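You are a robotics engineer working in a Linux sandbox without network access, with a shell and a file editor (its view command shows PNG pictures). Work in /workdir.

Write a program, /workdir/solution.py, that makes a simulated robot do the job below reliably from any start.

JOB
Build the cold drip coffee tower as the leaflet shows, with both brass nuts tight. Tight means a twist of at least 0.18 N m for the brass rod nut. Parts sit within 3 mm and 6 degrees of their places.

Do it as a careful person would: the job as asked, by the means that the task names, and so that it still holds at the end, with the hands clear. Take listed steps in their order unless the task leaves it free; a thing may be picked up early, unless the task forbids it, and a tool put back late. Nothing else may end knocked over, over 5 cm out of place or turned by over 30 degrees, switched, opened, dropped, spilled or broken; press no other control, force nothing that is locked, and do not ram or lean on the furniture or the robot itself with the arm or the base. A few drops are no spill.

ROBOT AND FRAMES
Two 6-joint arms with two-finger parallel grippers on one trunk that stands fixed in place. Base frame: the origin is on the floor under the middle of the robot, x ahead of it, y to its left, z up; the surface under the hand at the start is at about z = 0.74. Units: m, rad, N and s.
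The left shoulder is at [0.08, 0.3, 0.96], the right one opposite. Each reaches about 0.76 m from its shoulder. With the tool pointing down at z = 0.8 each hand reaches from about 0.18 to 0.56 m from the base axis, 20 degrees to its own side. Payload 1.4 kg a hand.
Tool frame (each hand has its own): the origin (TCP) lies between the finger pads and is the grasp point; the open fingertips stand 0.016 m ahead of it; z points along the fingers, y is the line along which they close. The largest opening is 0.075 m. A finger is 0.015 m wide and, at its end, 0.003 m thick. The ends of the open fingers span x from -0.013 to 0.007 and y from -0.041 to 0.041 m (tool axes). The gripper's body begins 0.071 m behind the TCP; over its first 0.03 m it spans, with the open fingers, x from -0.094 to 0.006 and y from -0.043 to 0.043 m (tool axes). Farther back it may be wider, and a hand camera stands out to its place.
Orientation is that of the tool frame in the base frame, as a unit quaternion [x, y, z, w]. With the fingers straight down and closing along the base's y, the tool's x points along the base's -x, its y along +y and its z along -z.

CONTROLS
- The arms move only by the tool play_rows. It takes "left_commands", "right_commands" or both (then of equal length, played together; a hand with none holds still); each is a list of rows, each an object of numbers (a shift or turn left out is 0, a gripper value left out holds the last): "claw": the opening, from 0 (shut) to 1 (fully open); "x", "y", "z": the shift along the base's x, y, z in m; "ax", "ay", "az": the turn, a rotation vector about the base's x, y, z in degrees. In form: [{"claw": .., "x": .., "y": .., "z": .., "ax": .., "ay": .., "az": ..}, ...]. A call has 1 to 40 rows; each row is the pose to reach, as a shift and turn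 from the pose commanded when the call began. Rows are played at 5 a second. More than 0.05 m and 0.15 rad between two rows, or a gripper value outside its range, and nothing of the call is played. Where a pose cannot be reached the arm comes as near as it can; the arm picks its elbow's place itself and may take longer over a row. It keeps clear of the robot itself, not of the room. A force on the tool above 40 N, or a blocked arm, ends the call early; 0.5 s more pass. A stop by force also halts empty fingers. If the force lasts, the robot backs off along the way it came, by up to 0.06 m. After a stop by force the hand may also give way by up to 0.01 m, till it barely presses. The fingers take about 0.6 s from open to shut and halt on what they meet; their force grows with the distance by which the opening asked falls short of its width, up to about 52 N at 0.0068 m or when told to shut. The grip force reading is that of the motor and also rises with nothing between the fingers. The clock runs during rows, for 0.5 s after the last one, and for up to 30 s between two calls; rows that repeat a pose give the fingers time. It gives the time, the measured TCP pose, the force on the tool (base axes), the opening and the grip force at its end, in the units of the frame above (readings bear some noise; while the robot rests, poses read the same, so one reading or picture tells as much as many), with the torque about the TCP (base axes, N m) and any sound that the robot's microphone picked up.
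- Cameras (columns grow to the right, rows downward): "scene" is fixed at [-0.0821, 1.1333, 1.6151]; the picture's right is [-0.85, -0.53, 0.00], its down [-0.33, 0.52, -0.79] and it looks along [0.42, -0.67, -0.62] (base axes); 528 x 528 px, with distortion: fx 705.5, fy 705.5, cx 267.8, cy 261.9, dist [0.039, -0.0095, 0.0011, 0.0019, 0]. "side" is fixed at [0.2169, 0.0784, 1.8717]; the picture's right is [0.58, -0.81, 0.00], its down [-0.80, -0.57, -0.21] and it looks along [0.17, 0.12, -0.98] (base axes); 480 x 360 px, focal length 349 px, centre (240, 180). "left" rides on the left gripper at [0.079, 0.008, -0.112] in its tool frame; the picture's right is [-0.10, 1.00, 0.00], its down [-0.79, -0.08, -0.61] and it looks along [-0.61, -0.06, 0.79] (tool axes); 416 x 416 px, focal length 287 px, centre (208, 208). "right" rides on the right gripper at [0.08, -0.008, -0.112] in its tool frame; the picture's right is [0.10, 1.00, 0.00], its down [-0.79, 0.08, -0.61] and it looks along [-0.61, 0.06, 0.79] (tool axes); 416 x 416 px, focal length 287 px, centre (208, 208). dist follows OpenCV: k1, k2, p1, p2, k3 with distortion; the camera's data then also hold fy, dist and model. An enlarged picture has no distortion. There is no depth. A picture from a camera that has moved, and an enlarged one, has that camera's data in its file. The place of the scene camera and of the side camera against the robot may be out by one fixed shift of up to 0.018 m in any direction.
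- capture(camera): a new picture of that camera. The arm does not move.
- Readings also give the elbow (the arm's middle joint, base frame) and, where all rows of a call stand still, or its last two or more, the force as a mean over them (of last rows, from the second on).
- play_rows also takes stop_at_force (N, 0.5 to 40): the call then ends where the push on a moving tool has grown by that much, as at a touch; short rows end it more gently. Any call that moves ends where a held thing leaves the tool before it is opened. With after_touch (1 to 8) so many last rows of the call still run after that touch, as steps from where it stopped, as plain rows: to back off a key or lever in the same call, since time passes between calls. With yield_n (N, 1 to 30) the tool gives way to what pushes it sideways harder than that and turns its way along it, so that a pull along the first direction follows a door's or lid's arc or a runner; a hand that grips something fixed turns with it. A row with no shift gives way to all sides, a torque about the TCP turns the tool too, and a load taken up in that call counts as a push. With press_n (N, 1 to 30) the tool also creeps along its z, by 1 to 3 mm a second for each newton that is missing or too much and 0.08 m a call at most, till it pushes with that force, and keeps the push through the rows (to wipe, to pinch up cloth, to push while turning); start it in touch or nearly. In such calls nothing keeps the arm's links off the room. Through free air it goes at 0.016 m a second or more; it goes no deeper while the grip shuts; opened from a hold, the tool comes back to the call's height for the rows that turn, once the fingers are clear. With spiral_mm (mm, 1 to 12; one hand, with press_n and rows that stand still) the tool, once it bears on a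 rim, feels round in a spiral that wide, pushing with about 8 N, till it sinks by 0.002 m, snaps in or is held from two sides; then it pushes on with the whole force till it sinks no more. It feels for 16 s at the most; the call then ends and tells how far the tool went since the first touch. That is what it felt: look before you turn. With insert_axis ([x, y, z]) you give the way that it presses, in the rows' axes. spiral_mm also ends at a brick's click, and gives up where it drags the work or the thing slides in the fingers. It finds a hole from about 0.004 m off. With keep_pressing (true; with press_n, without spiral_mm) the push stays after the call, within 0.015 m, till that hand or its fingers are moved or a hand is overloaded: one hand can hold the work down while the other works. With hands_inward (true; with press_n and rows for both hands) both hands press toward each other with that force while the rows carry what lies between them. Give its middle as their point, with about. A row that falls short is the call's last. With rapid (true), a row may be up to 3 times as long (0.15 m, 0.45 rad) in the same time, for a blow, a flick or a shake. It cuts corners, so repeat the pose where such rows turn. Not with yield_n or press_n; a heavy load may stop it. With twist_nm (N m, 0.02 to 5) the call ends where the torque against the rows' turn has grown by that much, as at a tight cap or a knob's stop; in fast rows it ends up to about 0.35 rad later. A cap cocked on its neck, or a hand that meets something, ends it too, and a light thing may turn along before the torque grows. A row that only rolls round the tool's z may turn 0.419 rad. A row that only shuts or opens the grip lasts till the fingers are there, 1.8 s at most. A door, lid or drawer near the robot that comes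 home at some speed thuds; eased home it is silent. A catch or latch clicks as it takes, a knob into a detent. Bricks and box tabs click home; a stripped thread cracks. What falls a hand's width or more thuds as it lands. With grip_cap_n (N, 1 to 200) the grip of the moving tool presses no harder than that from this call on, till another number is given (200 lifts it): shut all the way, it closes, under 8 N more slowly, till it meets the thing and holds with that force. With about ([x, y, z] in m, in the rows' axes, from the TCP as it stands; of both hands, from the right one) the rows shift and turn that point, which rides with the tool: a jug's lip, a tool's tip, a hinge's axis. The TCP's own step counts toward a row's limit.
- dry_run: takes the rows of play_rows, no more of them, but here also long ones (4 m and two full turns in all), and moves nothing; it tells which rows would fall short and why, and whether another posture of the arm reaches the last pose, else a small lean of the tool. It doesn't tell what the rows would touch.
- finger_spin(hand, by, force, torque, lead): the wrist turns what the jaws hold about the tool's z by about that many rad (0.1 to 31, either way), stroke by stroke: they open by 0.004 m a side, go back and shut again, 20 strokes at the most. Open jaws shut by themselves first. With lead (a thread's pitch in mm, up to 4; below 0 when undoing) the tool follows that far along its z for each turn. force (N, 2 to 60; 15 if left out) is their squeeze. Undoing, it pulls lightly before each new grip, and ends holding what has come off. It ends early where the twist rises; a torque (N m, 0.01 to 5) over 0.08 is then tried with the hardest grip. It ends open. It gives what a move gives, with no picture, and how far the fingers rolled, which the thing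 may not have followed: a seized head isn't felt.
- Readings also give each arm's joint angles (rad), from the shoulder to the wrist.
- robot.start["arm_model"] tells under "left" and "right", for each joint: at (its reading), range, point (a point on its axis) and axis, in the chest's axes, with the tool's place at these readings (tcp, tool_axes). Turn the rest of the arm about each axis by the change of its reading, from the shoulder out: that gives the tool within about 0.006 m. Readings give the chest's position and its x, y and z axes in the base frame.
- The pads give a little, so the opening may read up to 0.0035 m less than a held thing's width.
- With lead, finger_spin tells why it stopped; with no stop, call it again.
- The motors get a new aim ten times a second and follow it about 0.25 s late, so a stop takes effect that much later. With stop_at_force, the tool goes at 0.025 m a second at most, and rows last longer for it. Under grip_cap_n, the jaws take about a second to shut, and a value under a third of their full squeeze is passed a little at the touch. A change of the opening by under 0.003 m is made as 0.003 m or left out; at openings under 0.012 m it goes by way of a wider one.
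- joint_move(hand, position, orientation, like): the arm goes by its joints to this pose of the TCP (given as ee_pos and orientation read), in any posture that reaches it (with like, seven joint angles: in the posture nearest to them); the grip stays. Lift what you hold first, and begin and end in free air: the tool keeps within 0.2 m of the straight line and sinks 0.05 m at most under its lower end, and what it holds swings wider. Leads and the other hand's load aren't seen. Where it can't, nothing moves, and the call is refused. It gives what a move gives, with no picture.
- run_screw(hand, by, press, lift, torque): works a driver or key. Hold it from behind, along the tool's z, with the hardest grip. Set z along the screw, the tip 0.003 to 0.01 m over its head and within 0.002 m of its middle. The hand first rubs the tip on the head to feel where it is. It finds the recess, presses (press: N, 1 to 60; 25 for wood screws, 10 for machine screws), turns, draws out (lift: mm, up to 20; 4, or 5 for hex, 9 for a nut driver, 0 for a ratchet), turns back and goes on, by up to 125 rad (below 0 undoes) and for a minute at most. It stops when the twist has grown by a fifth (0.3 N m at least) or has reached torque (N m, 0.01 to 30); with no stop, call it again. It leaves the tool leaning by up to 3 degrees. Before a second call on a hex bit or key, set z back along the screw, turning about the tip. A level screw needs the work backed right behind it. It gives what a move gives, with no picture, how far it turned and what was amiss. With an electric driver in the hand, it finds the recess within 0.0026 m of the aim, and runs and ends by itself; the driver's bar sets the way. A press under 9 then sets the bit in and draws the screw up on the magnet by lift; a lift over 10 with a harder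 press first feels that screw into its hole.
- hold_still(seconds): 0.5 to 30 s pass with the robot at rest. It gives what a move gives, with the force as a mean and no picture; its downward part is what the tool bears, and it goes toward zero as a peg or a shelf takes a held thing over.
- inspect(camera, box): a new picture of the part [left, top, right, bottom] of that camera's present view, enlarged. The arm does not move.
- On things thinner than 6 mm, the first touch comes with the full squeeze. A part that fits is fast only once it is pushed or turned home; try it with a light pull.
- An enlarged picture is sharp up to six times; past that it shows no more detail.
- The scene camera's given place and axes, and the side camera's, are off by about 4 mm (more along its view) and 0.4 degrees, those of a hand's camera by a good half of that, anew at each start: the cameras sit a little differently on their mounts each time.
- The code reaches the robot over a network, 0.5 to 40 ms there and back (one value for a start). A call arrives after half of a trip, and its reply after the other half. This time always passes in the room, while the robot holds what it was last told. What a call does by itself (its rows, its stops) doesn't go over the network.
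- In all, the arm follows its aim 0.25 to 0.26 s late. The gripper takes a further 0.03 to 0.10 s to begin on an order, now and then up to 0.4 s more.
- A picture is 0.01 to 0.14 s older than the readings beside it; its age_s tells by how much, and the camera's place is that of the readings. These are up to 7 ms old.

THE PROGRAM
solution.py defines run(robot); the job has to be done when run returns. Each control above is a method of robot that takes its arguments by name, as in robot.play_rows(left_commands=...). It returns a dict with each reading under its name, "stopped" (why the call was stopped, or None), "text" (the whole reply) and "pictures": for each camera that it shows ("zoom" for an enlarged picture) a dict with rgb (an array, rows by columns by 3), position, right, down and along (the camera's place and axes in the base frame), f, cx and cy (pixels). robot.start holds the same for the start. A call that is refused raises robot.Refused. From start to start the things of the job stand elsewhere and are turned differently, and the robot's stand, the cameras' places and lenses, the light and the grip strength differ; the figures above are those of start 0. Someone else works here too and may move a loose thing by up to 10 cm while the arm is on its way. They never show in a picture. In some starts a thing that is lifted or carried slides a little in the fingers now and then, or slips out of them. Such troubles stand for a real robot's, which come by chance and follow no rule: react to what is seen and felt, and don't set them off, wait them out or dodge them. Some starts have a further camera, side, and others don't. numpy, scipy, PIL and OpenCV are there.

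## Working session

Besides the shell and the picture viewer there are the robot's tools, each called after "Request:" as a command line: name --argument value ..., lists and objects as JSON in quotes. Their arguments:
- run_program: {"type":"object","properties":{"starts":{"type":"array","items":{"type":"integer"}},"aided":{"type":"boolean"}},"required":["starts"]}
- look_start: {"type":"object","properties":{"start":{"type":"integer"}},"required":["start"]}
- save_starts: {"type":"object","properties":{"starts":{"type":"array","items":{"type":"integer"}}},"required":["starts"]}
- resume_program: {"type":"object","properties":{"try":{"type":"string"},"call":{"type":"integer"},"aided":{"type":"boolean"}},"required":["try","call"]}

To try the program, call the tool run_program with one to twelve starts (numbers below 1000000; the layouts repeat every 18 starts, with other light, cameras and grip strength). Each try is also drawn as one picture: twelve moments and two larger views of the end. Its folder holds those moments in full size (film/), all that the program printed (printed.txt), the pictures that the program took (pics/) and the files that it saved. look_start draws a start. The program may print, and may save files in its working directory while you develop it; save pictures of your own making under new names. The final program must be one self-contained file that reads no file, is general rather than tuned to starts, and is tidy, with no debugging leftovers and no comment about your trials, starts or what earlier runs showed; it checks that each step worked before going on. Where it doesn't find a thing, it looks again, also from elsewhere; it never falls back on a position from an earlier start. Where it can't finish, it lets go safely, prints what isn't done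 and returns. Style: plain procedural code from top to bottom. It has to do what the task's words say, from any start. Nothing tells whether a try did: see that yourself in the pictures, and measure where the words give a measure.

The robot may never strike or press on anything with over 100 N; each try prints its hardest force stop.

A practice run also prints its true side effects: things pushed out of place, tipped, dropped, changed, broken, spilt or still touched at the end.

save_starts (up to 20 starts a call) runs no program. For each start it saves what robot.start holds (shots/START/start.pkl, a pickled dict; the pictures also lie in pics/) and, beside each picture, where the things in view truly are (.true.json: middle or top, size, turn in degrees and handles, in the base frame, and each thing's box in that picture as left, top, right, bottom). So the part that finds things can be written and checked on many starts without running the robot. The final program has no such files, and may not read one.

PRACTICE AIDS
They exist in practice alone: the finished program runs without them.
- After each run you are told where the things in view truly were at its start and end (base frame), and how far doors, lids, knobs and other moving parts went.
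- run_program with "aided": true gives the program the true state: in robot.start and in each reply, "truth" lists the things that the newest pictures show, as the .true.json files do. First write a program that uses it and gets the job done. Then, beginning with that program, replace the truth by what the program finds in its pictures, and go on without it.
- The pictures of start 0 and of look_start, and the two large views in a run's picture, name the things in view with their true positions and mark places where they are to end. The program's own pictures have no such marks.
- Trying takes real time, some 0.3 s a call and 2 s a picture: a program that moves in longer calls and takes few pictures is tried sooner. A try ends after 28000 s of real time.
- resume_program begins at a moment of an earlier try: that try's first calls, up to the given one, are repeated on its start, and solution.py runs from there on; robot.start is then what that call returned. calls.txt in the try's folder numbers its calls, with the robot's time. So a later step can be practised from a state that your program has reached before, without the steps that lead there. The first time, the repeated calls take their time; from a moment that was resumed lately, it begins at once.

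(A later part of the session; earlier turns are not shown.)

```bash
cd /workdir && cat tools/lg.sh; cat dev/hooks.py; grep -n "valve" runs/022_start3/log.txt | head -40
```

```text
#!/bin/bash
# lg.sh run from to [pattern] [width]
awk -v a=$2 -v b=$3 '$1>=a && $1<=b' /workdir/runs/$1/log.txt | grep -E "${4:-.}" | sed -E 's/^ *([0-9]+) +[0-9]+ +/\1 /; s/ +/ /g; s/\[ /[/g; s/ \]/]/g; s/ yaw [-0-9.]+//; s/([0-9])\.([] ])/\1\2/g; s/([^0-9])0\./\1./g; s/True/T/; s/False/F/' | cut -c1-${5:-110}


# ================================================================ DEV HOOKS
import pickle, time, os, traceback, copy
np.set_printoptions(precision=1, suppress=True, linewidth=200)
DEV = dict(calls=0, t=0.0, n=0, truth=[], log=[], moves=[], step=-1, t0=time.time(), last=None)
def log(*a):
    DEV['log'].append('%4d %5.0f ' % (DEV['calls'], DEV['t']) + ' '.join(str(x) for x in a))
class Spy:
    def __init__(s, r): s.r = r; s.start = r.start; s.Refused = r.Refused
    def __getattr__(s, name):
        def call(**kw):
            if DEV['calls'] > DEV.get('limit', 1e9): log('ABORT'); raise SystemExit
            rep = getattr(s.r, name)(**kw); DEV['calls'] += 1; DEV['t'] = rep.get('t', DEV['t']); DEV['truth'] = rep.get('truth') or DEV['truth']
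            if 'left_ee_pos' in rep: DEV['last'] = rep
            if rep.get('stopped'): log('STOPPED', rep['stopped'])
            for k in rep:
                if 'sound' in k or 'hear' in k: log('SOUND', rep[k])
            for line in rep.get('text', '').splitlines():
                if any(w in line.lower() for w in ('sound', 'hear', 'thud', 'crack', 'short', 'click')) and 'spindle' not in line: log('TEXT', line[:200])
            return rep
        return call
def hook(name):
    def deco(f):
        g = globals()[name]
        globals()[name] = lambda *a, **k: f(g, *a, **k)
    return deco
def overlay(views, tag, size=520):
    ims = []
    for view in views:
        k = size / view['rgb'].shape[0]
        I = cv2.resize(np.clip(view['rgb'], 0, 255).astype(np.uint8), None, fx=k, fy=k)
        for t in THINGS:
            if in_sight(view, t):
                for p in project(view, outline(view, t, surroundings())[0]):
                    if abs(p).max() < 5000: cv2.circle(I, tuple((((p + .5) * k - .5) * 16).round().astype(int)), 8, (255, 0, 255), -1, cv2.LINE_AA, 4)
        c = cv2.resize(view['clear'], I.shape[1::-1], interpolation=0); I[cv2.morphologyEx(c, cv2.MORPH_GRADIENT, np.ones((2, 2))) > 0] = (255, 255, 0)
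        ims.append(I)
    if ims: cv2.imwrite('o%04d_%s.jpg' % (DEV['calls'], tag), np.hstack(ims)[:, :, ::-1])
def rel(T):
    L = inverse(the('base')['T']) @ T
    return '%s lean %s yaw %.1f' % (L[:3, 3] / MM, L[:2, 2] / DEG, yaw_of(L) / DEG)
def slim(v): return {k: x for k, x in v.items() if k not in ('rgb', 'maps')} | dict(T=v['T'].copy(), clear=np.packbits(v['clear']))
@hook('make_view')
def _(g, picture, camera):
    return dict(g(picture, camera), jpg=cv2.imencode('.jpg', np.clip(picture['rgb'], 0, 255).astype(np.uint8), [1, 95, cv2.IMWRITE_JPEG_SAMPLING_FACTOR, cv2.IMWRITE_JPEG_SAMPLING_FACTOR_444])[1])
def dump(tag, views, thing=None):
    pickle.dump(dict(views=[slim(v) for v in views], things=THINGS, thing=thing, tint=TABLE_TINT, arms=ARMS, truth=DEV['truth']), open('v%04d_%s.pkl' % (DEV['calls'], tag), 'wb'))
@hook('watch')
def _(g, robot, thing, *a, **k):
    views = g(robot, thing, *a, **k); dump(thing['kind'], views, thing); return views
@hook('refit')
def _(g, views, thing, *a, **k):
    T0 = thing['T'].copy(); V0 = [v['T'].copy() for v in views]; r = g(views, thing, *a, **k); p = middle_of(thing)
    log(' refit', thing['kind'], r, rel(thing['T']), 'moved', twist_between(T0, thing['T']) / [MM, MM, MM, DEG, DEG, DEG],
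        *['%s %.2f/%.1f %s' % (v['camera'][:2], *support([v], thing, surroundings(), 1.2), (apply(v['T'] @ inverse(T), p) - p) / MM) for v, T in zip(views, V0)])
    overlay(views, thing['kind']); return r
@hook('poise')
def _(g, robot, hand, mark, goal, *a, **k):
    n = DEV['calls']; r = g(robot, hand, mark, goal, *a, **k)
    log(' poise', r, DEV['calls'] - n, -course(hand, mark, goal)[1] / [MM, MM, MM, DEG, DEG, DEG], 'h %.1f' % (((tool_now(hand) @ mark)[2, 3] - goal[2, 3]) / MM), 'el %.2f' % links_now(hand)[2]); return r
@hook('stroke')
def _(g, robot, hand, centre, tool, angle, longest, twists):
    n = len(twists); r = g(robot, hand, centre, tool, angle, longest, twists)
    log(' stroke', round(r[0] / DEG), round(r[1], 2), [round(100 * x) for x in twists[n:]], DEV['last'][hand + '_torque'][2], ARMS[hand]['opening']); return r
@hook('dip')
def _(g, robot, hand, point, z, *a):
    n = DEV['calls']; q = links_now(hand); r = g(robot, hand, point, z, *a)
    log(' dip', r, DEV['calls'] - n, '%.1f' % ((apply(tool_now(hand), point)[2] - z) / MM), 'dq', ((links_now(hand) - q) * 1e3).round().astype(int), 'lag', ((ARMS[hand]['aim'] - ARMS[hand]['gears']) * 1e3).round().astype(int)); return r
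@hook('follow')
def _(g, robot, hand, path, opening=None, free=True):
    q0 = links_now(hand); d0 = ARMS[hand]['friction'] * usual_drag(path[-1]); l0 = ARMS[hand]['aim'] - ARMS[hand]['gears']; r = g(robot, hand, path, opening, free)
    DEV['moves'].append(dict(call=DEV['calls'], hand=hand, q0=q0, path=np.array(path), q1=links_now(hand), drag=d0, lag0=l0, lag=ARMS[hand]['aim'] - ARMS[hand]['gears'], free=free, rest=ARMS[hand]['rest'], wrench=DEV['last'][hand + '_force'] + DEV['last'][hand + '_torque'])); return r
@hook('lower')
def _(g, robot, hand, goal, *a):
    n = DEV['calls']; part = ARMS[hand]['held']; r = g(robot, hand, goal, *a)
    log(' lower', r, DEV['calls'] - n, twist_between(goal, part['T']) / [MM, MM, MM, DEG, DEG, DEG], 'F', DEV['last'][hand + '_force']); return r
@hook('seated')
def _(g, robot, hand, part, *a):
    r = g(robot, hand, part, *a); c = middle_of(part)
    for t in sorted(DEV['truth'], key=lambda t: np.linalg.norm(t['centre'] - c))[:1]: log(' TRUTH', t['name'], t['centre'], t['foot_top_z'], t['tilt'], t['yaw'])
    return r
@hook('set_opening')
def _(g, robot, hand, *a):
    r = g(robot, hand, *a); log(' opening', a, ARMS[hand]['opening'], DEV['last'][hand + '_grasp_force']); return r
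@hook('plan_move')
def _(g, part, place):
    t = time.time(); r = g(part, place)
    log('plan', part['kind'], part['T'][:3, 3] / MM, r and (r[0], 'tilt %.0f' % (180 - lean_of(part['T'] @ r[1]) / DEG), 'seat' in r[2]), '%.1fs' % (time.time() - t)); return r
@hook('plan_righting')
def _(g, part):
    t = time.time(); r = g(part)
    log('plan', part['kind'], part['T'][:3, 3] / MM, r and (r[0], 'tilt %.0f' % (180 - lean_of(part['T'] @ r[1]) / DEG), False), 'RIGHT', part['T'][:3, 2], r and round(lean_of(r[2]['T']) / DEG), '%.1fs' % (time.time() - t)); return r
@hook('find_again')
def _(g, views, part, *a):
    dump('find', views, part); r = g(views, part, *a); log(' found', r, middle_of(part) / MM, part['T'][:3, 2], '%.2f' % support(views, part, surroundings())[0]); return r
@hook('take_view')
def _(g, *a):
    DEV['recent'] = DEV.get('recent', [])[-1:] + [g(*a)]; return DEV['recent'][-1]
@hook('check_way_up')
def _(g, robot, part):
    g(robot, part); dump('wayup', DEV['recent'], part); log('WAYUP', part['T'][2, 2]); c = middle_of(part)
    for t in sorted(DEV['truth'], key=lambda t: np.linalg.norm(t['centre'] - c))[:1]: log(' TRUTH', t['name'], t['centre'], t['foot_top_z'], t['tilt'], t['yaw'])
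@hook('plan_strokes')
def _(g, nut):
    r = g(nut); log('strokes', r and (r[0], 'tilt %.0f' % (180 - lean_of(r[1]) / DEG), round(r[2] / DEG))); return r
for _name in ('tighten', 'start_thread', 'set_down', 'bring_observer', 'pick', 'put', 'seated', 'search_for', 'find_again', 'travel', 'line_up', 'look_at', 'plan_placing', 'find_tower', 'draw_nearer', 'notice_moves'):
    @hook(_name)
    def _(g, *a, _name=_name, **k):
        r = g(*a, **k)
        if _name == 'line_up':
            if r is None: log(_name, False)
        elif _name == 'plan_placing':
            if r[0] is None or r[1]: log(_name, r[0] is not None, r[1])
        elif _name == 'notice_moves':
            if r: log('MOVED')
        elif not r or _name not in ('travel', 'line_up', 'look_at'): log(_name, bool(r))
        return r
@hook('take_stock')
def _(g, views):
    log('stock before', missing_kinds(), *['%s %.2f' % (t['kind'][:4], support(views, t, surroundings(), 1.2)[0]) for t in THINGS], 'real %.0f' % (time.time() - DEV['t0']))
    g(views); log('stock after', missing_kinds()); DEV['views'] = views
def checkpoint():
    pickle.dump((ARMS, THINGS, TABLE_TINT, FIXED_CAMERAS, HAND_LENSES, DEV['step'], DEV['calls']), open('state%02d.pkl' % (DEV['step'] + 1), 'wb'))
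    open('log.txt', 'w').write('\n'.join(DEV['log']) + '\n')
@hook('survey')
def _(g, robot):
    if RESUME:
        a, t, c, f, h, DEV['skip'], DEV['calls'] = pickle.loads(RESUME)
        ARMS.update(a); THINGS[:] = t; TABLE_TINT.update(c); FIXED_CAMERAS.update(f); HAND_LENSES.update(h); return True
    r = g(robot); dump('survey', DEV.pop('views'))
    for hand in HANDS: log('cal', hand, ARMS[hand]['calibration'] * SPREAD * 1e3)
    log('base', *[(t['T'][:2, 3] / MM, round(yaw_of(t['T']) / DEG, 1)) for t in THINGS if t['kind'] in ('base', 'leaflet')], list(FIXED_CAMERAS))
    checkpoint(); return r
@hook('clear_the_site')
def _(g, robot):
    if DEV.get('skip', -1) < 0: g(robot)
@hook('do_step')
def _(g, robot, *a):
    DEV['step'] += 1
    if DEV['step'] <= DEV.get('skip', -1): return True
    if DEV['step'] >= STOP: raise SystemExit
    DEV['limit'] = DEV['calls'] + 330 * (time.time() - DEV['t0'] < 7000)
    log('==== STEP', DEV['step'], a, 'real %.0f' % (time.time() - DEV['t0'])); r = g(robot, *a); checkpoint(); return r
@hook('run')
def _(g, robot):
    try: g(Spy(robot))
    except SystemExit: pass
    except Exception: log(traceback.format_exc()); print(traceback.format_exc()[-150:])
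    import resource; log('end real %.0f cpu %.0f mem %.0f' % (time.time() - DEV['t0'], time.process_time(), resource.getrusage(0).ru_maxrss / 1e3)); print('step', DEV['step'], DEV['log'][-1])
    open('log.txt', 'w').write('\n'.join(DEV['log']) + '\n'); pickle.dump(DEV['moves'], open('moves.pkl', 'wb'))
492:1124  1943 ==== STEP 14 ('valve', 'flask', 0, 177, 193, 260) real 5588
493:1124  1943 plan valve [ 604.9 -233.2  740. ] ('right', 'tilt 64', True) 2.5s
494:1128  1958  refit valve 2 [-345.7 -100.6    0. ] lean [0. 0.] yaw -89.5 moved [-0.3 -0.5  0.   0.   0.   0. ] ri 0.96/0.4 [ 0.2  0.5 -0.1] sc 0.90/1.0 [-0. -0.  0.]
495:1130  1959  refit valve 1 [-345.6 -100.2    0. ] lean [0. 0.] yaw -89.5 moved [-0.5  0.1  0.   0.   0.   0. ] ri 0.98/0.5 [ 0.  -0.  -0.7]
501:1142  1980  refit valve 2 [ -1.    2.8 276.4] lean [ 0.1 -0.6] yaw -54.5 moved [-0.5 -0.7 -0.   0.1  0.  -0. ] le 0.94/0.8 [ 0.6  0.3 -1. ] ri 0.90/0.7 [-0.3 -0.3 -0. ] sc 0.90/0.8 [ 0.1  0.1 -0.3]
503:1147  1984  refit valve 2 [  0.5   1.9 264.7] lean [-0.6  0.8] yaw -53.8 moved [-1.   1.2  0.2 -0.   0.  -0. ] le 0.93/0.8 [ 0.7  0.3 -1.1] ri 0.88/0.7 [-1.3  0.7  0.1] sc 0.92/0.8 [ 0.1  0.1 -0.2]
505:1162  2001  refit valve 2 [ -1.4   0.2 267.1] lean [-0.9  1.2] yaw -54.1 moved [ 0.2 -0.6 -0.  -0.1 -0.1 -0. ] le 0.94/0.9 [ 0.7  0.2 -1.2] ri 0.89/0.7 [-1.1  0.3  0. ] sc 0.92/0.8 [ 0.1  0.1 -0.3]
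510:1174  2018  refit valve 2 [ -2.2   4.4 268.5] lean [ 0.6 -1.4] yaw -54.3 moved [-0.   0.4  0.1 -0.1  0.1  0. ] le 0.76/0.9 [ 0.8  0.3 -0.6] ri 0.85/0.7 [-1.2  0.7  0.3] sc 0.86/0.8 [ 0.  -0.  -0.2]
512:1193  2041  refit valve 2 [ -1.2  -0.4 267.1] lean [-0.4  0.4] yaw -54.0 moved [ 0.8 -0.7  0.5  0.   0.   0. ] le 0.74/0.9 [ 0.7  0.4 -0.6] ri 0.85/0.7 [-0.5  0.   0.8] sc 0.85/0.8 [ 0.   0.  -0.2]
514:1200  2048  refit valve 2 [ -0.9   0.2 266.9] lean [-0.5  0.2] yaw -54.2 moved [ 0.1  0.  -0.  -0.  -0.  -0. ] le 0.76/0.9 [ 0.7  0.4 -0.6] ri 0.85/0.7 [-0.4  0.   0.8] sc 0.78/0.8 [ 0.   0.  -0.2]
518:1213  2065  refit valve 2 [ -5.9   3.4 270.6] lean [ 1.5 -1.3] yaw -54.4 moved [-0.2 -0.8 -0.4 -0.3  0.2 -0. ] le 0.75/0.9 [ 0.7  0.4 -0.4] ri 0.87/0.7 [-0.1 -0.1  0.3] sc 0.84/0.8 [-0.   0.  -0.2]
520:1222  2075  refit valve 2 [  0.7   0.3 267.7] lean [-0.8  0.6] yaw -54.0 moved [-0.4 -0.1  0.2 -0.   0.  -0. ] le 0.76/0.9 [ 0.8  0.4 -0.5] ri 0.85/0.7 [-0.3 -0.1  0.4] sc 0.82/0.8 [-0.   0.  -0.2]
525:1242  2102  refit valve 2 [ -3.6   5.3 271.6] lean [ 0.9 -1.1] yaw -54.6 moved [-0.5  1.5 -0.3  0.1 -0.3  0. ] le 0.76/0.9 [ 0.7  0.3 -0.5] ri 0.85/0.7 [-1.5  1.   0.4] sc 0.78/0.8 [ 0.  -0.  -0.2]
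527:1251  2111  refit valve 2 [ -0.8  -0.6 266. ] lean [-0.3  0.6] yaw -54.0 moved [-0.2  0.1  0.1  0.   0.  -0. ] le 0.77/0.8 [ 0.8  0.3 -0.5] ri 0.85/0.7 [-1.6  1.   0.4] sc 0.83/0.8 [ 0.  -0.  -0.2]
533:1267  2138  refit valve 2 [-113.   169.3   24.9] lean [ 2.4 -2.8] yaw -46.8 moved [-0.9 -2.2 -0.7 -0.8  1.3  0. ] ri 0.77/0.7 [-0.8  0.5 -1.7] sc 0.86/0.8 [ 0.1  0.  -0.2]
535:1270  2141  refit valve 2 [-100.6  160.1   16.6] lean [-1.1  1.5] yaw -45.9 moved [ 2.  -0.3 -1.2  1.  -0.9 -0. ] ri 0.82/0.7 [ 0.6 -0.7 -2.1] sc 0.77/0.8 [ 0.   0.  -0.1]
538:1278  2152  refit valve 2 [-112.3  171.8   26. ] lean [ 3.8 -3.3] yaw -46.6 moved [-3.8 -3.3  1.  -2.6  2.  -0. ] ri 0.84/0.6 [-0.1  0.1 -1.5] sc 0.75/0.8 [ 0.   0.  -0.2]
540:1285  2160  refit valve 2 [-97.6 158.2  25.8] lean [-0.1  1.1] yaw -45.7 moved [ 0.1 -2.3 -0.6 -0.9  0.5 -0. ] ri 0.84/0.6 [ 1.2 -0.4 -1.9] sc 0.83/0.8 [ 0.   0.1 -0.2] si 0.00/0.3 [-0. -0. -0.]
543:1292  2168  refit valve 2 [-99.8 164.9  34.1] lean [0.1 0.2] yaw -45.7 moved [-0.8 -0.4  0.  -0.   0.1 -0. ] ri 0.84/0.6 [ 0.8 -0.4 -2. ] sc 0.88/0.8 [ 0.   0.1 -0.2] si 0.13/0.2 [-0. -0. -0.]
545:1299  2175  refit valve 2 [-95.5 162.3  20.3] lean [-0.8  0.7] yaw -45.3 moved [ 0.3  0.2 -0.   0.2 -0.2  0. ] ri 0.84/0.6 [ 0.9 -0.3 -2. ] sc 0.79/0.8 [ 0.   0.  -0.2] si 0.26/0.3 [ 0. -0. -0.]
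547:1305  2184  refit valve 2 [-100.6  164.    33. ] lean [ 0.4 -0.6] yaw -46.6 moved [-1.4  0.4  0.3 -0.5  0.3  0. ] ri 0.84/0.6 [-0.   0.7 -1.8] sc 0.86/0.8 [ 0.  -0.  -0.1]
549:1310  2188  refit valve 2 [-100.9  160.7   19.9] lean [-0.5  0.5] yaw -46.0 moved [-0.8 -0.3 -0.5 -0.1  0.3 -0. ] ri 0.83/0.6 [-0.2  0.9 -2.4] sc 0.81/0.8 [ 0.  -0.  -0.1] si 0.30/0.3 [-0.  -0.1 -0. ]
553:1319  2198  refit valve 2 [-279.6   61.2   31.6] lean [ 0.8 -0.6] yaw -75.4 moved [ 0.5  0.1  1.2 -0.1  0.1  0. ] le 0.69/0.8 [ 0.9  0.7 -0.1] ri 0.87/0.6 [ 0.   0.5 -0.8] sc 0.84/0.8 [ 0.   0.1 -0.1] si 1.00/0.1 [-0. -0. -0.]
555:1324  2201  refit valve 2 [-273.1   54.6   21.2] lean [-0.5  0.4] yaw -75.1 moved [-0.4 -0.9 -0.2 -0.2  0.2  0. ] le 0.81/0.8 [ 1.   0.7 -0.4] ri 0.84/0.6 [ 0.5  0.2 -1.2] sc 0.82/0.8 [-0.   0.1 -0.1] si 1.00/0.1 [-0. -0. -0.]
557:1332  2210  refit valve 2 [-276.9   62.3   34.5] lean [ 1.8 -4. ] yaw -74.5 moved [-6.6 -2.4  0.5 -1.5  4.1 -0. ] le 0.28/0.9 [-3.6 -2.4  1.1] ri 0.75/0.5 [ 0.6  0.  -1.4] sc 0.83/0.8 [ 0.   0.  -0.1] si 0.83/0.1 [0. 0. 0.]
559:1337  2214  refit valve 2 [-275.7   56.4   20.8] lean [-0.4  0.2] yaw -75.4 moved [-1.1  0.3  0.  -0.2  0.3  0. ] le 0.80/0.8 [ 1.   0.7 -0.3] ri 0.76/0.5 [-0.2  0.7 -1.3] sc 0.86/0.8 [-0.   0.  -0.1] si 0.70/0.3 [ 0.  -0.1  0. ]
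561:1345  2222  refit valve 2 [-276.    58.8   36.3] lean [ 0.3 -2.5] yaw -93.3 moved [-3.1 -1.2  1.6 -0.5  2.5  0. ] le 0.32/0.8 [-0.2 -0.6  0.8] ri 0.82/0.5 [-0.3  0.2  0.2] sc 0.89/0.8 [ 0.   0.  -0.1] si 0.12/0.1 [ 0.  0. -0.]
563:1350  2225  refit valve 2 [-275.5   55.2   21. ] lean [0.  0.8] yaw -93.1 moved [-0.6 -1.1 -0.9  0.   0.  -0. ] le 0.73/0.8 [ 1.1  0.7 -0.1] ri 0.73/0.5 [ 0.3 -0.8 -0.3] sc 0.82/0.8 [-0.  0. -0.] si 0.87/0.2 [0. 0. 0.]
565:1358  2233  refit valve 2 [-275.6   56.4   33.3] lean [ 0.3 -0.4] yaw -105.3 moved [-0.5  0.7 -0.1 -0.2  0.3  0. ] le 0.73/0.8 [0.8 0.6 0.1] ri 0.79/0.5 [-0.1  0.  -0.6] sc 0.84/0.8 [ 0. -0. -0.] si 0.12/0.2 [ 0.  0. -0.]
567:1363  2235  refit valve 2 [-275.5   54.4   20.9] lean [-0.1  0.5] yaw -104.8 moved [-0.7  1.1  0.1 -0.1  0.2 -0. ] le 0.75/0.8 [ 0.9  0.6 -0.1] ri 0.73/0.5 [-0.   1.1 -0.6] sc 0.84/0.8 [ 0. -0. -0.] si 0.26/0.3 [ 0.  -0.1  0. ]
570:1371  2243  refit valve 2 [-208.9   56.6   31.7] lean [ 0.9 -0.1] yaw -87.6 moved [ 0.5 -2.3 -0.7 -0.   0.1 -0. ] le 0.80/0.8 [ 0.4  0.7 -0.5] ri 0.81/0.5 [ 1.3 -1.  -1.5] sc 0.79/0.8 [ 0.   0.1 -0.1] si 0.10/0.2 [-0.1 -0.2 -0. ]
572:1376  2246  refit valve 2 [-205.2   56.4   20.2] lean [-0.5  0.4] yaw -87.5 moved [-0.8  0.3  0.1 -0.1  0.3  0. ] le 0.80/0.7 [ 0.4  0.8 -0.5] ri 0.81/0.5 [ 1.  -0.5 -1.9] sc 0.71/0.8 [ 0.1  0.1 -0.1] si 0.26/0.3 [-0.1 -0.2 -0. ]
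574:1384  2255  refit valve 2 [-204.4   60.8   34.2] lean [-0.2 -2.2] yaw -94.1 moved [-4.1  0.3  0.3  0.1  2.4  0. ] le 0.74/0.7 [ 0.6  0.7 -0.3] ri 0.85/0.5 [ 0.8 -0.5 -2. ] sc 0.71/0.8 [ 0.   0.1 -0.1] si 0.15/0.3 [-0.  -0.1 -0. ]
576:1390  2260  refit valve 2 [-203.    56.9   21.5] lean [-1.1  0. ] yaw -93.4 moved [-1.3  0.3  0.3  0.1  0.9  0. ] le 0.80/0.6 [ 0.6  0.8 -0.4] ri 0.82/0.5 [ 1.  -0.4 -1.7] sc 0.65/0.8 [ 0.1  0.1 -0.1] si 0.33/0.3 [-0.1 -0.1 -0. ]
578:1398  2269  refit valve 2 [-204.7   59.7   33.7] lean [-0.4 -2. ] yaw -100.0 moved [-3.4  0.6  0.5  0.1  1.9  0. ] le 0.78/0.7 [ 0.6  0.7 -0.3] ri 0.85/0.5 [ 0.9 -0.1 -1.6] sc 0.78/0.8 [ 0.   0.1 -0.1] si 0.11/0.4 [-0.1 -0.1 -0. ]
580:1403  2273  refit valve 2 [-203.8   57.1   20.1] lean [-0.3 -0.1] yaw -99.5 moved [-0.3 -0.4  0.2  0.2  0.6  0. ] le 0.78/0.6 [ 0.4  0.7 -0.5] ri 0.73/0.5 [ 1.6 -0.8 -1.5] sc 0.66/0.8 [ 0.   0.1 -0.1] si 0.05/0.4 [-0.  -0.1 -0. ]
582:1411  2282  refit valve 2 [-203.6   58.3   34.5] lean [-0.3 -0.8] yaw -112.0 moved [-1.8  1.4  0.2  0.3  1.  -0. ] le 0.70/0.7 [ 0.4  0.6 -0.3] ri 0.75/0.5 [ 1.  -0.1 -1.2] sc 0.80/0.8 [ 0.   0.1 -0.1] si 0.30/0.3 [-0.1 -0.2 -0. ]
584:1416  2286  refit valve 2 [-205.1   56.5   19.9] lean [-0.2 -0.3] yaw -111.3 moved [-1.4  1.1  0.  -0.1  0.5  0. ] le 0.73/0.6 [ 0.3  0.6 -0.4] ri 0.68/0.5 [ 0.5  1.1 -1.3] sc 0.72/0.8 [ 0.   0.1 -0.1] si 0.22/0.3 [-0.1 -0.1 -0. ]
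588:1426  2306  refit valve 2 [-108.9  200.    33.1] lean [ 2.3 -1.5] yaw 1.8 moved [ 1.6 -3.8  2.6 -1.6  0.1 -0. ] ri 0.77/0.5 [ 0.  -0.7 -0.5] sc 0.78/0.8 [ 0.2 -0.  -0.2] si 1.00/0.3 [0. 0. 0.]
590:1430  2308  refit valve 2 [-101.4  197.9   25.8] lean [ 0.6 -0. ] yaw 2.6 moved [-1.6 -1.9  6.2 -0.7  0.1 -0. ] ri 0.53/0.6 [-1.5 -0.5 -0.1] sc 0.73/0.7 [ 0.2 -0.  -0.2] si 1.00/0.4 [0. 0. 0.]
```

```bash
cd /workdir && tools/lg.sh 022_start3 1136 1262 "dip|lower|poise|opening|SOUND|TEXT|put" 130; echo; tools/lg.sh 022_start13 1120 1300 "dip|lower|poise|opening|SOUND|TEXT|put" 130; echo; for s in 022_start8 022_start9 020_start17; do awk '/STEP 14/,/STEP 15/' runs/$s/log.txt | grep -E "plan|dip|lower|TRUTH|poise" | cut -c1-140; done
```

```text
1144 poise T 2 [-.1 -.2 -0 -.2 -.1 .3] h 4.6 el 1.04
1159 poise T 12 [.5 -.2 -0 -.1 -.2 -.1] h 7.1 el 1.05
1165 poise T 3 [.2 -.1 0 -.2 -.2 -.3] h 8.1 el 1.35
1168 dip T 3 2.0 dq [1 26 -2 -5 -3 0] lag [1 39 -8 10 -2 6]
1169 dip F 1 10.7 dq [0 1 0 0 0 0] lag [1 49 -8 10 -2 6]
1169 lower F 4 [.3 2.1 10.7 -.3 .1 -0] F [-8.5, -7.3, 2.0]
1190 poise T 16 [-0 -.5 -0 .1 -.1 -0] h 6.6 el 1.02
1197 poise T 4 [0 -.6 -0 -.1 .2 -.2] h 6.9 el 1.02
1202 poise T 2 [-.3 -.1 0 0 .2 0] h 3.8 el 1.34
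1208 dip F 6 2.6 dq [2 18 0 -11 3 0] lag [4 46 -6 1 -5 -8]
1208 lower F 6 [.8 2.1 11.6 -0 .1 .1] F [-5.4, -5.6, 1.8]
1219 poise T 6 [.4 -.1 -0 .3 -.1 0] h 7.5 el 1.05
1231 poise T 9 [.1 .2 0 .3 -.5 0] h 9.0 el 1.36
1236 dip T 5 2.3 dq [2 23 0 0 1 -2] lag [3 43 -10 -1 7 10]
1237 dip F 1 11.1 dq [0 1 0 -1 0 0] lag [3 48 -9 0 7 10]
1237 lower F 6 [-.2 .5 11.1 -.1 -.2 .1] F [-7.0, -6.9, 1.8]
1248 poise T 6 [.4 .2 -0 0 -.2 -0] h 5.9 el 1.03
1257 poise T 6 [-.1 .6 0 -.2 -.3 .2] h 5.8 el 1.34
1262 dip T 5 2.0 dq [1 18 0 0 -2 0] lag [-9 43 -8 1 9 -8]

1128 poise T 1 [-.2 -.1 0 .2 0 -.4] h 3.0 el .93
1132 dip T 4 -2.7 dq [0 8 1 -2 0 0] lag [-6 35 8 0 2 -10]
1133 opening (0, 30) .011 28.0
1147 poise T 7 [.5 -.5 -0 -.1 -.1 .1] h 7.3 el 1.76
1151 poise T 1 [-.1 .4 -0 -.6 .5 .3] h 7.0 el 1.76
1155 poise T 1 [-.2 .1 0 .2 .2 .1] h 4.5 el 1.97
1159 dip F 4 3.2 dq [-1 17 4 -9 0 1] lag [-4 41 8 4 -6 12]
1159 lower F 4 [.2 -.4 12.2 .3 .3 0] F [-2.3, 2.1, 5.4]
1167 poise T 2 [-.5 .2 -0 -.2 .2 0] h 5.4 el 1.74
1178 poise T 8 [-.8 .1 0 .2 .1 .1] h 6.8 el 1.97
1182 dip F 4 3.5 dq [1 23 -1 -6 0 0] lag [-4 42 0 -6 -16 11]
1182 lower F 4 [.4 .1 12.5 .3 .3 .1] F [-5.5, 3.7, 4.0]
1192 poise T 5 [-.2 .4 -0 -.3 .2 0] h 6.5 el 1.75
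1201 poise T 6 [-.5 .4 0 .2 -.1 0] h 3.5 el 1.97
1206 dip F 5 2.9 dq [-1 19 -1 -8 -2 -4] lag [4 44 1 2 -14 -3]
1206 lower F 5 [.2 -1.2 11.9 .1 .2 .1] F [-4.9, 4.2, 5.1]
1217 poise T 6 [-.3 .1 -0 -.2 -0 -.1] h 6.8 el 1.76
1233 poise T 13 [-.8 .2 0 -.5 0 -.2] h 5.8 el 1.98
1237 dip F 4 3.6 dq [0 20 -1 -3 0 1] lag [1 44 0 -3 -10 6]
1237 lower F 4 [-.1 0 12.6 -.3 .2 -.2] F [-4.3, 3.1, 4.6]
1238 put F
1246 poise T 4 [-.8 .6 0 -.3 -.1 .1] h 9.9 el 2.65
1253 lower F 3 [8.8 .4 16.3 -.6 -2.6 .6] F [.9, .2, 3.0]
1259 poise T 2 [-2.7 1.8 0 .7 .7 -.2] h 6.2 el 2.61
1266 lower F 3 [7 -1.1 15.5 -.6 -2 .3] F [.2, .6, 5.8]
1273 poise T 3 [-2.2 -2.5 0 -.3 .1 -.2] h 4.3 el 2.62
1280 lower F 3 [7.3 .2 15.2 -.3 -2.2 .4] F [1.1, -.8, 4.8]
1286 poise T 2 [-3.1 1 0 .3 .9 -.2] h 8.0 el 2.61
1295 dip F 2 12.9 dq [1 13 1 -19 2 0] lag [-8 33 6 57 12 -7]
1295 lower F 5 [8.3 -1.3 12.9 -.8 -2.5 .3] F [-.5, .6, 9.5]
1296 put F

1206  2158 plan valve [ 678.7 -374.2  740. ] ('right', 'tilt 56', True) 2.2s
1215  2176  poise True 1 [ 0.   1.   0.   0.2 -0.1  0.1] h 5.7 el 1.44
1218  2180  dip True 3 -1.0 dq [-1 11 -1  3  0  0] lag [ 3 33  4  6 11  6]
1228  2199  poise True 2 [ 0.5  0.4 -0.   0.   0.2 -0. ] h 6.2 el 1.13
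1237  2208  poise True 6 [ 0.4  0.4 -0.  -0.5  0.   0. ] h 6.9 el 1.13
1242  2213  poise True 2 [-0.5  0.1  0.  -0.   0.   0.2] h 6.8 el 1.46
1244  2216  dip True 2 -1.9 dq [ 1 31 -3  3  2  0] lag [-7 20  9  0 10 14]
1250  2223  dip False 6 2.4 dq [ 1 12 -2 -7  1  0] lag [-8 46 10  6  9 14]
1250  2223  lower True 8 [-0.   1.3  2.4 -0.9  0.9  0.1] F [-4.8, -3.7, 1.7]
1256  2226  TRUTH blue drip valve [0.454, 0.061, 0.97] [0.918, 1.022] 0 -148.0
1132  2040 plan valve [581.6 -22.5 740. ] ('left', 'tilt 52', True) 3.0s
1139  2059  poise True 1 [-0.4  0.7  0.   0.3 -0.3 -0.3] h 6.1 el 1.36
1142  2063  dip True 3 -3.2 dq [ 0 16 -1  1  1  0] lag [ -6  34   2   5 -15  -1]
1159  2092  poise True 9 [ 0.4 -0.4 -0.  -0.3 -0.2 -0.1] h 5.8 el 1.12
1164  2097  poise True 2 [-0.1 -0.   0.   0.2  0.4  0. ] h 8.6 el 1.42
1166  2100  dip True 2 -4.2 dq [-4 41 -5  4 -2  4] lag [-3 19 10  2  7  4]
1171  2106  dip False 5 1.5 dq [ 1  7 -1 -1  1  2] lag [-3 45 11  3  7  2]
1171  2106  lower True 7 [-0.8  0.   1.5  1.5  1.5 -0.3] F [-2.5, 2.4, 4.2]
1177  2110  TRUTH blue drip valve [0.452, -0.039, 0.97] [0.918, 1.022] 0 156.0
1307  2200 plan valve [587.1 -74.5 740. ] ('right', 'tilt 39', True) 2.1s
1316  2220  poise True 1 [-0.7 -0.6  0.   0.2  0.3  0.3] h 3.0 el 1.10
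1321  2226  dip True 5 -9.3 dq [ 1 23 -1  0  0  0] lag [-4 20  9 -3 -1 12]
1337  2254  poise True 8 [-0.7 -0.5 -0.   0.1  0.1 -0. ] h 5.2 el 1.23
1343  2260  poise True 3 [-0.1 -0.2  0.  -0.2  0.2 -0. ] h 5.8 el 1.57
1345  2262  dip True 2 -1.1 dq [ 2 34 -1  1  0  0] lag [ 4 21  5  4  8  8]
1349  2267  dip False 4 2.2 dq [-1 14  1 -2  0  0] lag [ 5 45  4  6  8  8]
1349  2267  lower True 6 [-0.9 -0.6  2.2 -1.   1.9 -0. ] F [-5.0, -3.1, 3.6]
1355  2271  TRUTH blue drip valve [0.452, -0.141, 0.97] [0.918, 1.022] 0 -61.0
```

```bash
cd /workdir && cat src/40_arm* && cat tools/ov.py && ls runs/022_start3 | head -5 && ls runs/022_start3 | grep -v -E "^(o|v)[0-9]"; ls start0/pics; ls *.png dev/*.png 2>/dev/null
```

```text
# ---------------------------------------------------------------- the arms' kinematics
# Angles: yaw, shoulder, elbow, wrist pitch, wrist swing, roll. "links" are where the links truly
# stand; the motors' readings differ from them by the gears' play and by calibrated offsets.

UPPER_ARM = 0.264
FOREARM = np.array([-0.06, 0.0, 0.245])
WRIST = 0.074
TOOL = np.array([0.044, 0.0, 0.1663])
CHAIN = ((2, (0.02, 0, 0)), (1, (0, 0, UPPER_ARM)), (1, FOREARM), (1, (0, 0, WRIST)), (0, (0, 0, 0)), (2, TOOL))
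JOINT_LOW = np.array([-2.3, -1.45, 0.38, -1.49, -1.45, -2.0])
JOINT_HIGH = np.array([2.3, 2.0, 2.9, 1.52, 1.45, 2.0])
# With a straighter elbow than this, the arm is unsteady.
STEADY_ELBOW = 0.62
PLAY = np.array([4.7, 1.1, 0.6, 1.0, 2.7, 1.7]) * 1e-3
# How far a motor's aim has to lead its joint to overcome friction, turning up and turning down.
# The shoulder's friction grows by the second table's amount for each metre of lever.
DRAG = np.array([[11, 5, 17, 23, 24, 21], [-11, -3, -24, -26, -23, -20]]) * 1e-3
DRAG_PER_LEVER = np.array([[0, 48, 0, 0, 0, 0], [0, -76, 0, 0, 0, 0]]) * 1e-3
# Likely sizes of the calibration's unknowns: joint offsets, twist of the arm's mount, shift of
# the hand, turn of its camera about the fingertips, sag of three joints per metre of lever.
SPREAD = np.r_[0.02, 0.02, 0.02, 0.04, 0.04, 0.05, [0.005] * 3, 0.006, 0.02, 0.002,
               0.002, 0.002, 0.005, [0.004] * 3, 0.02, 0.03, 0.06]
ARMS = {}


def chain(angles):
    """The frames at the six joints' far ends, from the shoulder; the last is the tool's."""
    angles = np.asarray(angles)
    T, frames = np.eye(4), []
    for i, (axis, link) in enumerate(CHAIN):
        a, b = (axis + 1) % 3, (axis + 2) % 3
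        step = np.zeros(angles.shape[:-1] + (4, 4))
        step[..., 3, 3] = step[..., axis, axis] = 1
        step[..., a, a] = step[..., b, b] = np.cos(angles[..., i])
        step[..., b, a] = np.sin(angles[..., i])
        step[..., a, b] = -step[..., b, a]
        step[..., :3, 3] = step[..., :3, :3] @ np.array(link, float)
        T = T @ step
        frames.append(T)
    return np.stack(frames, -3)


def jacobian(frames, point):
    """The twist of a point on the tool for a unit turn of each joint."""
    axes = np.array([frames[i, :3, axis] for i, (axis, _) in enumerate(CHAIN)])
    pivots = np.array([apply(frames[i], -np.array(link)) for i, (_, link) in enumerate(CHAIN)])
    return np.vstack([np.cross(axes, point - pivots).T, axes.T])


def solve_joints(hand, tools):
    """Link angles for tool poses; for poses out of reach, they lie beyond the joints' ends."""
    T = inverse(ARMS[hand]["mount"]) @ tools @ inverse(ARMS[hand]["hand"])
    x, z = T[..., :3, 0], T[..., :3, 2]
    wrist = T[..., :3, 3] - T[..., :3, :3] @ TOOL
    yaw = np.arctan2(wrist[..., 1], wrist[..., 0])
    out = np.stack([np.cos(yaw), np.sin(yaw), 0 * yaw], -1)
    pitch = np.arctan2((z * out).sum(-1), z[..., 2]) % (2 * np.pi)
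    swing = np.arcsin(np.clip((z * np.cross(out, UP)).sum(-1), -1, 1))
    swing_axis = out * np.cos(pitch)[..., None] - UP * np.sin(pitch)[..., None]
    roll = np.arctan2((np.cross(swing_axis, x) * z).sum(-1), (swing_axis * x).sum(-1))
    r = (wrist * out).sum(-1) - 0.02 - WRIST * np.sin(pitch)
    h = wrist[..., 2] - WRIST * np.cos(pitch)
    fore = np.linalg.norm(FOREARM)
    bend = np.arccos(np.clip((r * r + h * h - UPPER_ARM ** 2 - fore ** 2) / (2 * UPPER_ARM * fore), -1, 1))
    shoulder = np.arctan2(r, h) - np.arctan2(fore * np.sin(bend), UPPER_ARM + fore * np.cos(bend))
    elbow = bend - np.arctan2(FOREARM[0], FOREARM[2])
    return np.stack([yaw, shoulder, elbow, pitch - shoulder - elbow, swing, roll], -1)


def joint_room(hand, links):
    """How far the joints stay inside their ends; below 0, the posture is out of reach."""
    motors = links - ARMS[hand]["calibration"][:6] * SPREAD[:6]
    return np.minimum(np.minimum(motors - JOINT_LOW, JOINT_HIGH - motors).min(-1), links[..., 2] - JOINT_LOW[2])


def levers(angles):
    """How far the hand's weight hangs out from the shoulder, elbow and wrist."""
    frames = chain(angles)
    return -jacobian(frames, apply(frames[5], [-0.044, 0, -0.15]))[2, 1:4]


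def offsets(hand, angles):
    values = ARMS[hand]["calibration"] * SPREAD
    return values[:6] + np.r_[0, values[18:] * levers(angles), 0, 0]


def calibrate(hand, calibration):
    arm, values = ARMS[hand], calibration * SPREAD
    arm["calibration"] = calibration
    arm["mount"] = twisted(arm["given_mount"], values[6:12])
    arm["hand"] = pose(np.eye(3), values[12:15])
    arm["camera"] = pose(turn(values[15:18]), 0) @ arm["given_camera"]


def links_now(hand):
    return ARMS[hand]["gears"] + offsets(hand, ARMS[hand]["gears"])


def frames_at(hand, links):
    frames = ARMS[hand]["mount"] @ chain(links)
    frames[..., 5, :, :] = frames[..., 5, :, :] @ ARMS[hand]["hand"]
    return frames


def tool_now(hand):
    return frames_at(hand, links_now(hand))[5]


def camera_basis(hand, gears):
    """The hand camera's pose, and its twist for a unit change of each of the calibration's unknowns."""
    frames = frames_at(hand, gears + offsets(hand, gears))
    camera = frames[5] @ ARMS[hand]["camera"]
    joints = jacobian(frames, camera[:3, 3])
    carriers = []
    for frame in (ARMS[hand]["mount"], frames[5]):
        carriers.append(np.kron(np.eye(2), frame[:3, :3]))
        carriers[-1][:3, 3:] = np.cross(frame[:3, :3].T, camera[:3, 3] - frame[:3, 3]).T
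    return camera, np.hstack([joints, *carriers, joints[:, 1:4] * levers(gears)]) * SPREAD


def read_pose(reply, hand):
    return pose(Rotation.from_quat(reply[hand + "_orientation"]).as_matrix(), reply[hand + "_ee_pos"])


def read_motors(reply, hand):
    """The motors' angles, sharpened by the finer reading of the tool's position."""
    q, s = np.array(reply[hand + "_joint angles"]), -SIDE[hand]
    angles = np.array([s * q[0], q[1], q[3], q[4], s * (q[5] - np.pi / 2), s * q[6]])
    frames = ARMS[hand]["given_mount"] @ chain(angles)
    J = jacobian(frames, frames[5, :3, 3])[:3]
    return angles + J.T @ np.linalg.solve(J @ J.T + 0.02 * np.eye(3), reply[hand + "_ee_pos"] - frames[5, :3, 3])


def set_up_arm(start, hand):
    points = np.array(start["arm_model"][hand]["point"])
    shoulder = np.round(start["chest position"], 3) + [points[0, 0], points[0, 1], points[1, 2]]
    ARMS[hand] = arm = {"given_mount": pose(np.eye(3), shoulder), "held": None, "opening": start[hand + "_opening"],
                        "given_camera": inverse(read_pose(start, hand)) @ lens_of(start["pictures"][hand])["T"],
                        "anchored": False, "reading": list(start[hand + "_joint angles"])}
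    arm["gears"] = arm["aim"] = read_motors(start, hand)
    calibrate(hand, np.zeros(len(SPREAD)))
    forget_friction(hand)


import sys,glob,cv2,numpy as np
# ov.py cols size run:call[:index] ...
cols,size=int(sys.argv[1]),int(sys.argv[2]); ims=[]
for a in sys.argv[3:]:
    r,c,*k=a.split(':'); I=cv2.imread(glob.glob('/workdir/runs/%s/o%04d_*.jpg'%(r.replace('_','_start'),int(c)))[0])
    n=max(1,I.shape[1]//520)
    for i in ([int(x) for x in k[0]] if k else range(n)):
        J=cv2.resize(I[:,i*520:(i+1)*520],(size,size),interpolation=cv2.INTER_AREA); cv2.putText(J,a,(4,14),0,.5,(0,0,255)); ims.append(J)
while len(ims)%cols: ims.append(ims[0]*0)
cv2.imwrite('/tmp/m.png',np.vstack([np.hstack(ims[i:i+cols]) for i in range(0,len(ims),cols)]))
calls.txt
film.png
log.txt
moves.pkl
o0079_mat.jpg
calls.txt
film.png
log.txt
moves.pkl
printed.txt
solution.py
state00.pkl
state01.pkl
state02.pkl
state03.pkl
state04.pkl
state05.pkl
state06.pkl
state07.pkl
state08.pkl
state09.pkl
state10.pkl
state11.pkl
state12.pkl
state13.pkl
state14.pkl
000_left.json
000_left.png
000_right.json
000_right.png
000_scene.json
000_scene.png
000_side.json
000_side.png
```

```bash
cd /workdir && tools/lg.sh 022_start3 1255 1280 "dip|lower|poise|opening|SOUND|TEXT|put" 130; python3 tools/ov.py 4 380 022_3:1162:01 022_3:1174:01 022_3:1251:01 022_3:1267:01
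```

```text
1257 poise T 6 [-.1 .6 0 -.2 -.3 .2] h 5.8 el 1.34
1262 dip T 5 2.0 dq [1 18 0 0 -2 0] lag [-9 43 -8 1 9 -8]
1263 dip F 1 10.9 dq [0 2 -1 -4 0 0] lag [-9 47 -7 5 9 -8]
1263 lower F 6 [-.4 2 10.9 -.4 -0 .4] F [-9.4, -7.5, .4]
1264 put F
1268 poise T 1 [.1 -.4 0 -.3 -.3 .1] h 3.2 el 2.61
1274 dip F 1 13.7 dq [2 8 0 -14 3 0] lag [7 33 10 38 -12 11]
1274 lower F 4 [7.9 6.5 13.7 1.4 -1.6 -.1] F [-.9, -2.2, 7.8]
```

View /tmp/m.png

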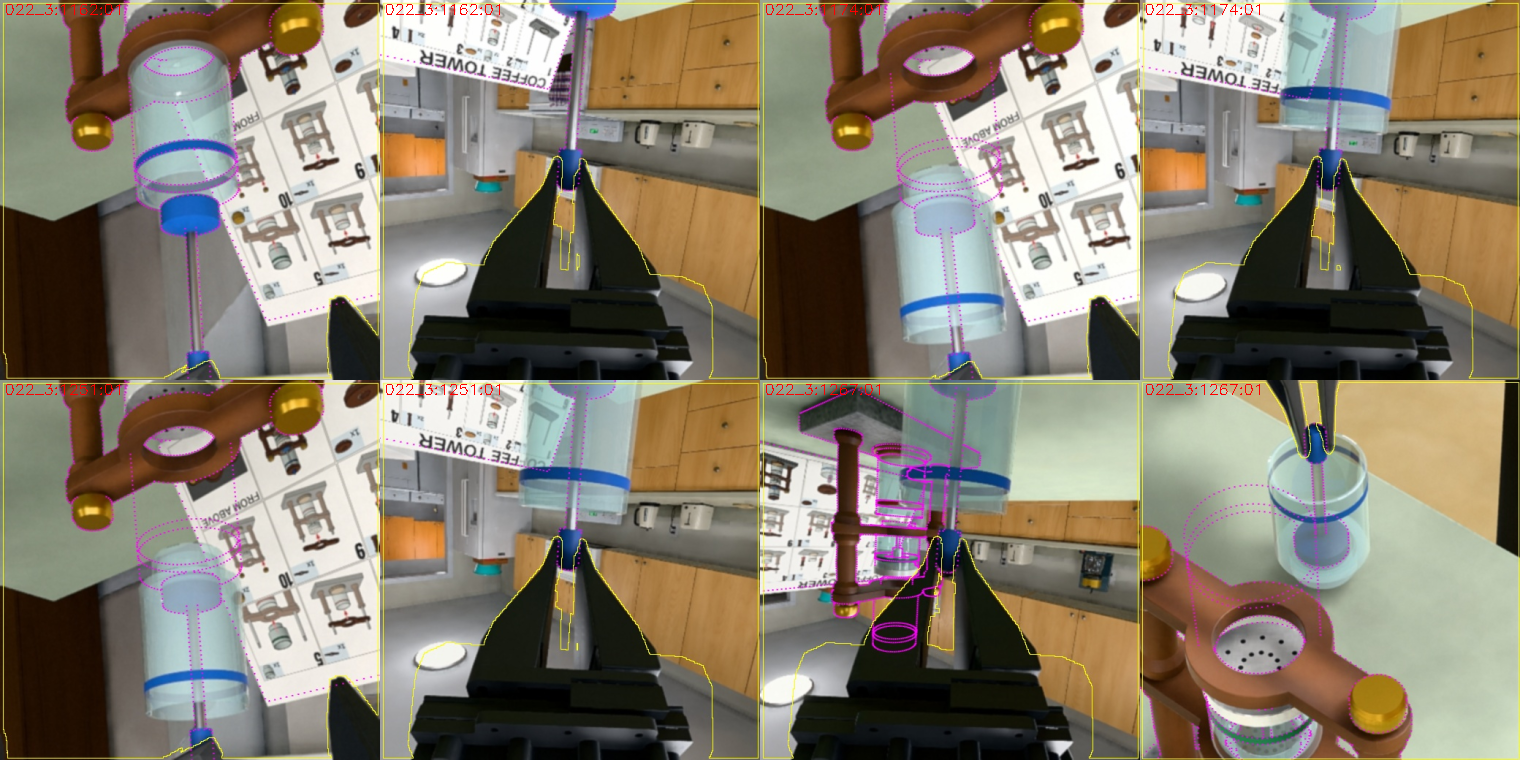

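```bash
cd /workdir && for s in 022_start3 022_start13 022_start8 022_start9 020_start17 022_start2 020_start11 020_start1; do echo "== $s"; grep -E "STEP|lower|TRUTH" runs/$s/log.txt | sed -E 's/^ *([0-9]+) +[0-9]+ +//; s/ +/ /g; s/\[ /[/g' | awk '/STEP/{printf "\n%s%s", $3, $4} /lower/{printf " | %s%s z=%s F%s", substr($2,1,1), $3, $6, $NF} /TRUTH/{match($0,/\] \[[0-9.]+/); printf " T%s", substr($0,RSTART+3,RLENGTH-3)}' | grep -v -E "long|yoke|nut" | cut -c1-170; echo; done
```

```text
== 022_start3

0('mat', | T2 z=5.3 F3.5] T0.76
1('beaker', | T2 z=0.3 F3.2] T0.769
5('cup', | T5 z=0.9 F2.3] T0.842
6('sieve', | T3 z=4.1 F0.7] T0.846
7('spreader', | F5 z=4.5 F4.9] | T3 z=0.1 F2.1] T0.892
8('short', | T8 z=0.4 F2.2] T0.858
9('short', | T9 z=-0. F3.3] T0.858
13('flask', | T7 z=1.8 F4.3] T0.914
14('valve', | F4 z=10.7 F2.0] | F6 z=11.6 F1.8] | F6 z=11.1 F1.8] | F6 z=10.9 F0.4] | F4 z=13.7 F7.8] | F2 z=4.4 F7.5] | F2 z=20.1 F4.1] | F3 z=3.9 F6.6] | F2 z=20.4 F6.4

== 022_start13

0('mat', | T2 z=1.6 F2.3] T0.76
1('beaker', | T3 z=0.6 F4.3] T0.769
5('cup', | T4 z=0.9 F1.0] T0.842
6('sieve', | T2 z=6.6 F-0.4] T0.846
7('spreader', | F5 z=2.9 F4.6] | F6 z=2.6 F3.5] | T3 z=0.5 F1.5] T0.892
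8('short', | T8 z=0.5 F2.2] T0.858
9('short', | T7 z=0.1 F1.9] T0.858
13('flask', | T6 z=2. F1.6] T0.914
14('valve', | F4 z=12.2 F5.4] | F4 z=12.5 F4.0] | F5 z=11.9 F5.1] | F4 z=12.6 F4.6] | F3 z=16.3 F3.0] | F3 z=15.5 F5.8] | F3 z=15.2 F4.8] | F5 z=12.9 F9.5] | F4 z=11.1 F1

== 022_start8

0('mat', | T2 z=3.7 F2.7] T0.76
1('beaker', | T3 z=-2.4 F4.4] | T2 z=0.8 F2.5] T0.769
5('cup', | T7 z=1.1 F4.2] T0.842
6('sieve', | T4 z=3.8 F0.3] T0.842
7('spreader', | T2 z=0.9 F2.0] T0.892
8('short', | T8 z=0.2 F2.4] T0.858
9('short', | T9 z=0.9 F3.3] T0.858
13('flask', | T6 z=1.9 F3.6] T0.914
14('valve', | T8 z=2.4 F1.7] T0.918
15('lid', | T4 z=1. F-0.3] T0.994

== 022_start9

0('mat', | T2 z=4.6 F1.9] T0.76
1('beaker', | T2 z=0.9 F1.1] T0.769
5('cup', | T7 z=0.9 F3.3] T0.842
6('sieve', | T5 z=1.4 F3.9] T0.846
7('spreader', | T4 z=0.1 F1.3] T0.892
8('short', | F3 z=81.9 F3.5] | F3 z=81.3 F3.1] | T11 z=1.1 F4.4] T0.858 | T8 z=0.2 F1.5] T0.858
9('short', | T8 z=0.8 F1.8] T0.858
13('flask', | T8 z=1. F2.7] T0.914
14('valve', | T7 z=1.5 F4.2] T0.918
15('lid', | T6 z=1.1 F4.4] T0.994

== 020_start17

0('mat', | T2 z=3.1 F2.5] T0.76
1('beaker', | T2 z=0.7 F3.8] T0.769
5('cup', | T4 z=1.8 F3.5] T0.842
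6('sieve', | T4 z=4.6 F5.9] T0.842 | T7 z=3.3 F4.6] T0.846
7('spreader', | T2 z=0.4 F1.3] T0.892
8('short', | F3 z=79.8 F5.0] | F3 z=80.4 F4.2] | T8 z=0.2 F4.6] T0.858
9('short', | T7 z=0.9 F3.3] T0.858
13('flask', | T1 z=0.5 F5.6] | T5 z=2.2 F3.3] T0.914
14('valve', | T6 z=2.2 F3.6] T0.918
15('lid', | T4 z=-0.5 F-1.8] T0.994

== 022_start2

0('mat', | T2 z=4.4 F1.4] T0.76
1('beaker', | T3 z=0.2 F1.3] T0.769 | T3 z=0.8 F3.6] T0.769
5('cup', | T6 z=1.1 F2.1] T0.842
6('sieve', | T6 z=1.3 F2.8] T0.846
7('spreader',

== 020_start11

0('mat', | T2 z=4.9 F3.4] T0.76
1('beaker', | T3 z=0.1 F1.9] T0.769
5('cup', | T7 z=1.5 F3.6] T0.842
6('sieve', | T5 z=3.3 F4.3] T0.842
7('spreader', | T3 z=0.1 F4.1] T0.892
8('short', | T8 z=0.8 F3.5] T0.858
9('short', | T5 z=0.6 F1.6] T0.858

== 020_start1
 | T2 z=-0. F3.6] T0.74
0('mat', | T2 z=4.2 F1.4] T0.76
1('beaker', | T3 z=1. F4.8] T0.769
5('cup', | T6 z=0.8 F3.5] T0.842
6('sieve', | T6 z=3.6 F4.5] T0.846
7('spreader', | T5 z=0.8 F1.2] T0.892
8('short', | T7 z=0.6 F2.4] T0.858
9('short', | T9 z=0.8 F2.6] T0.858
```

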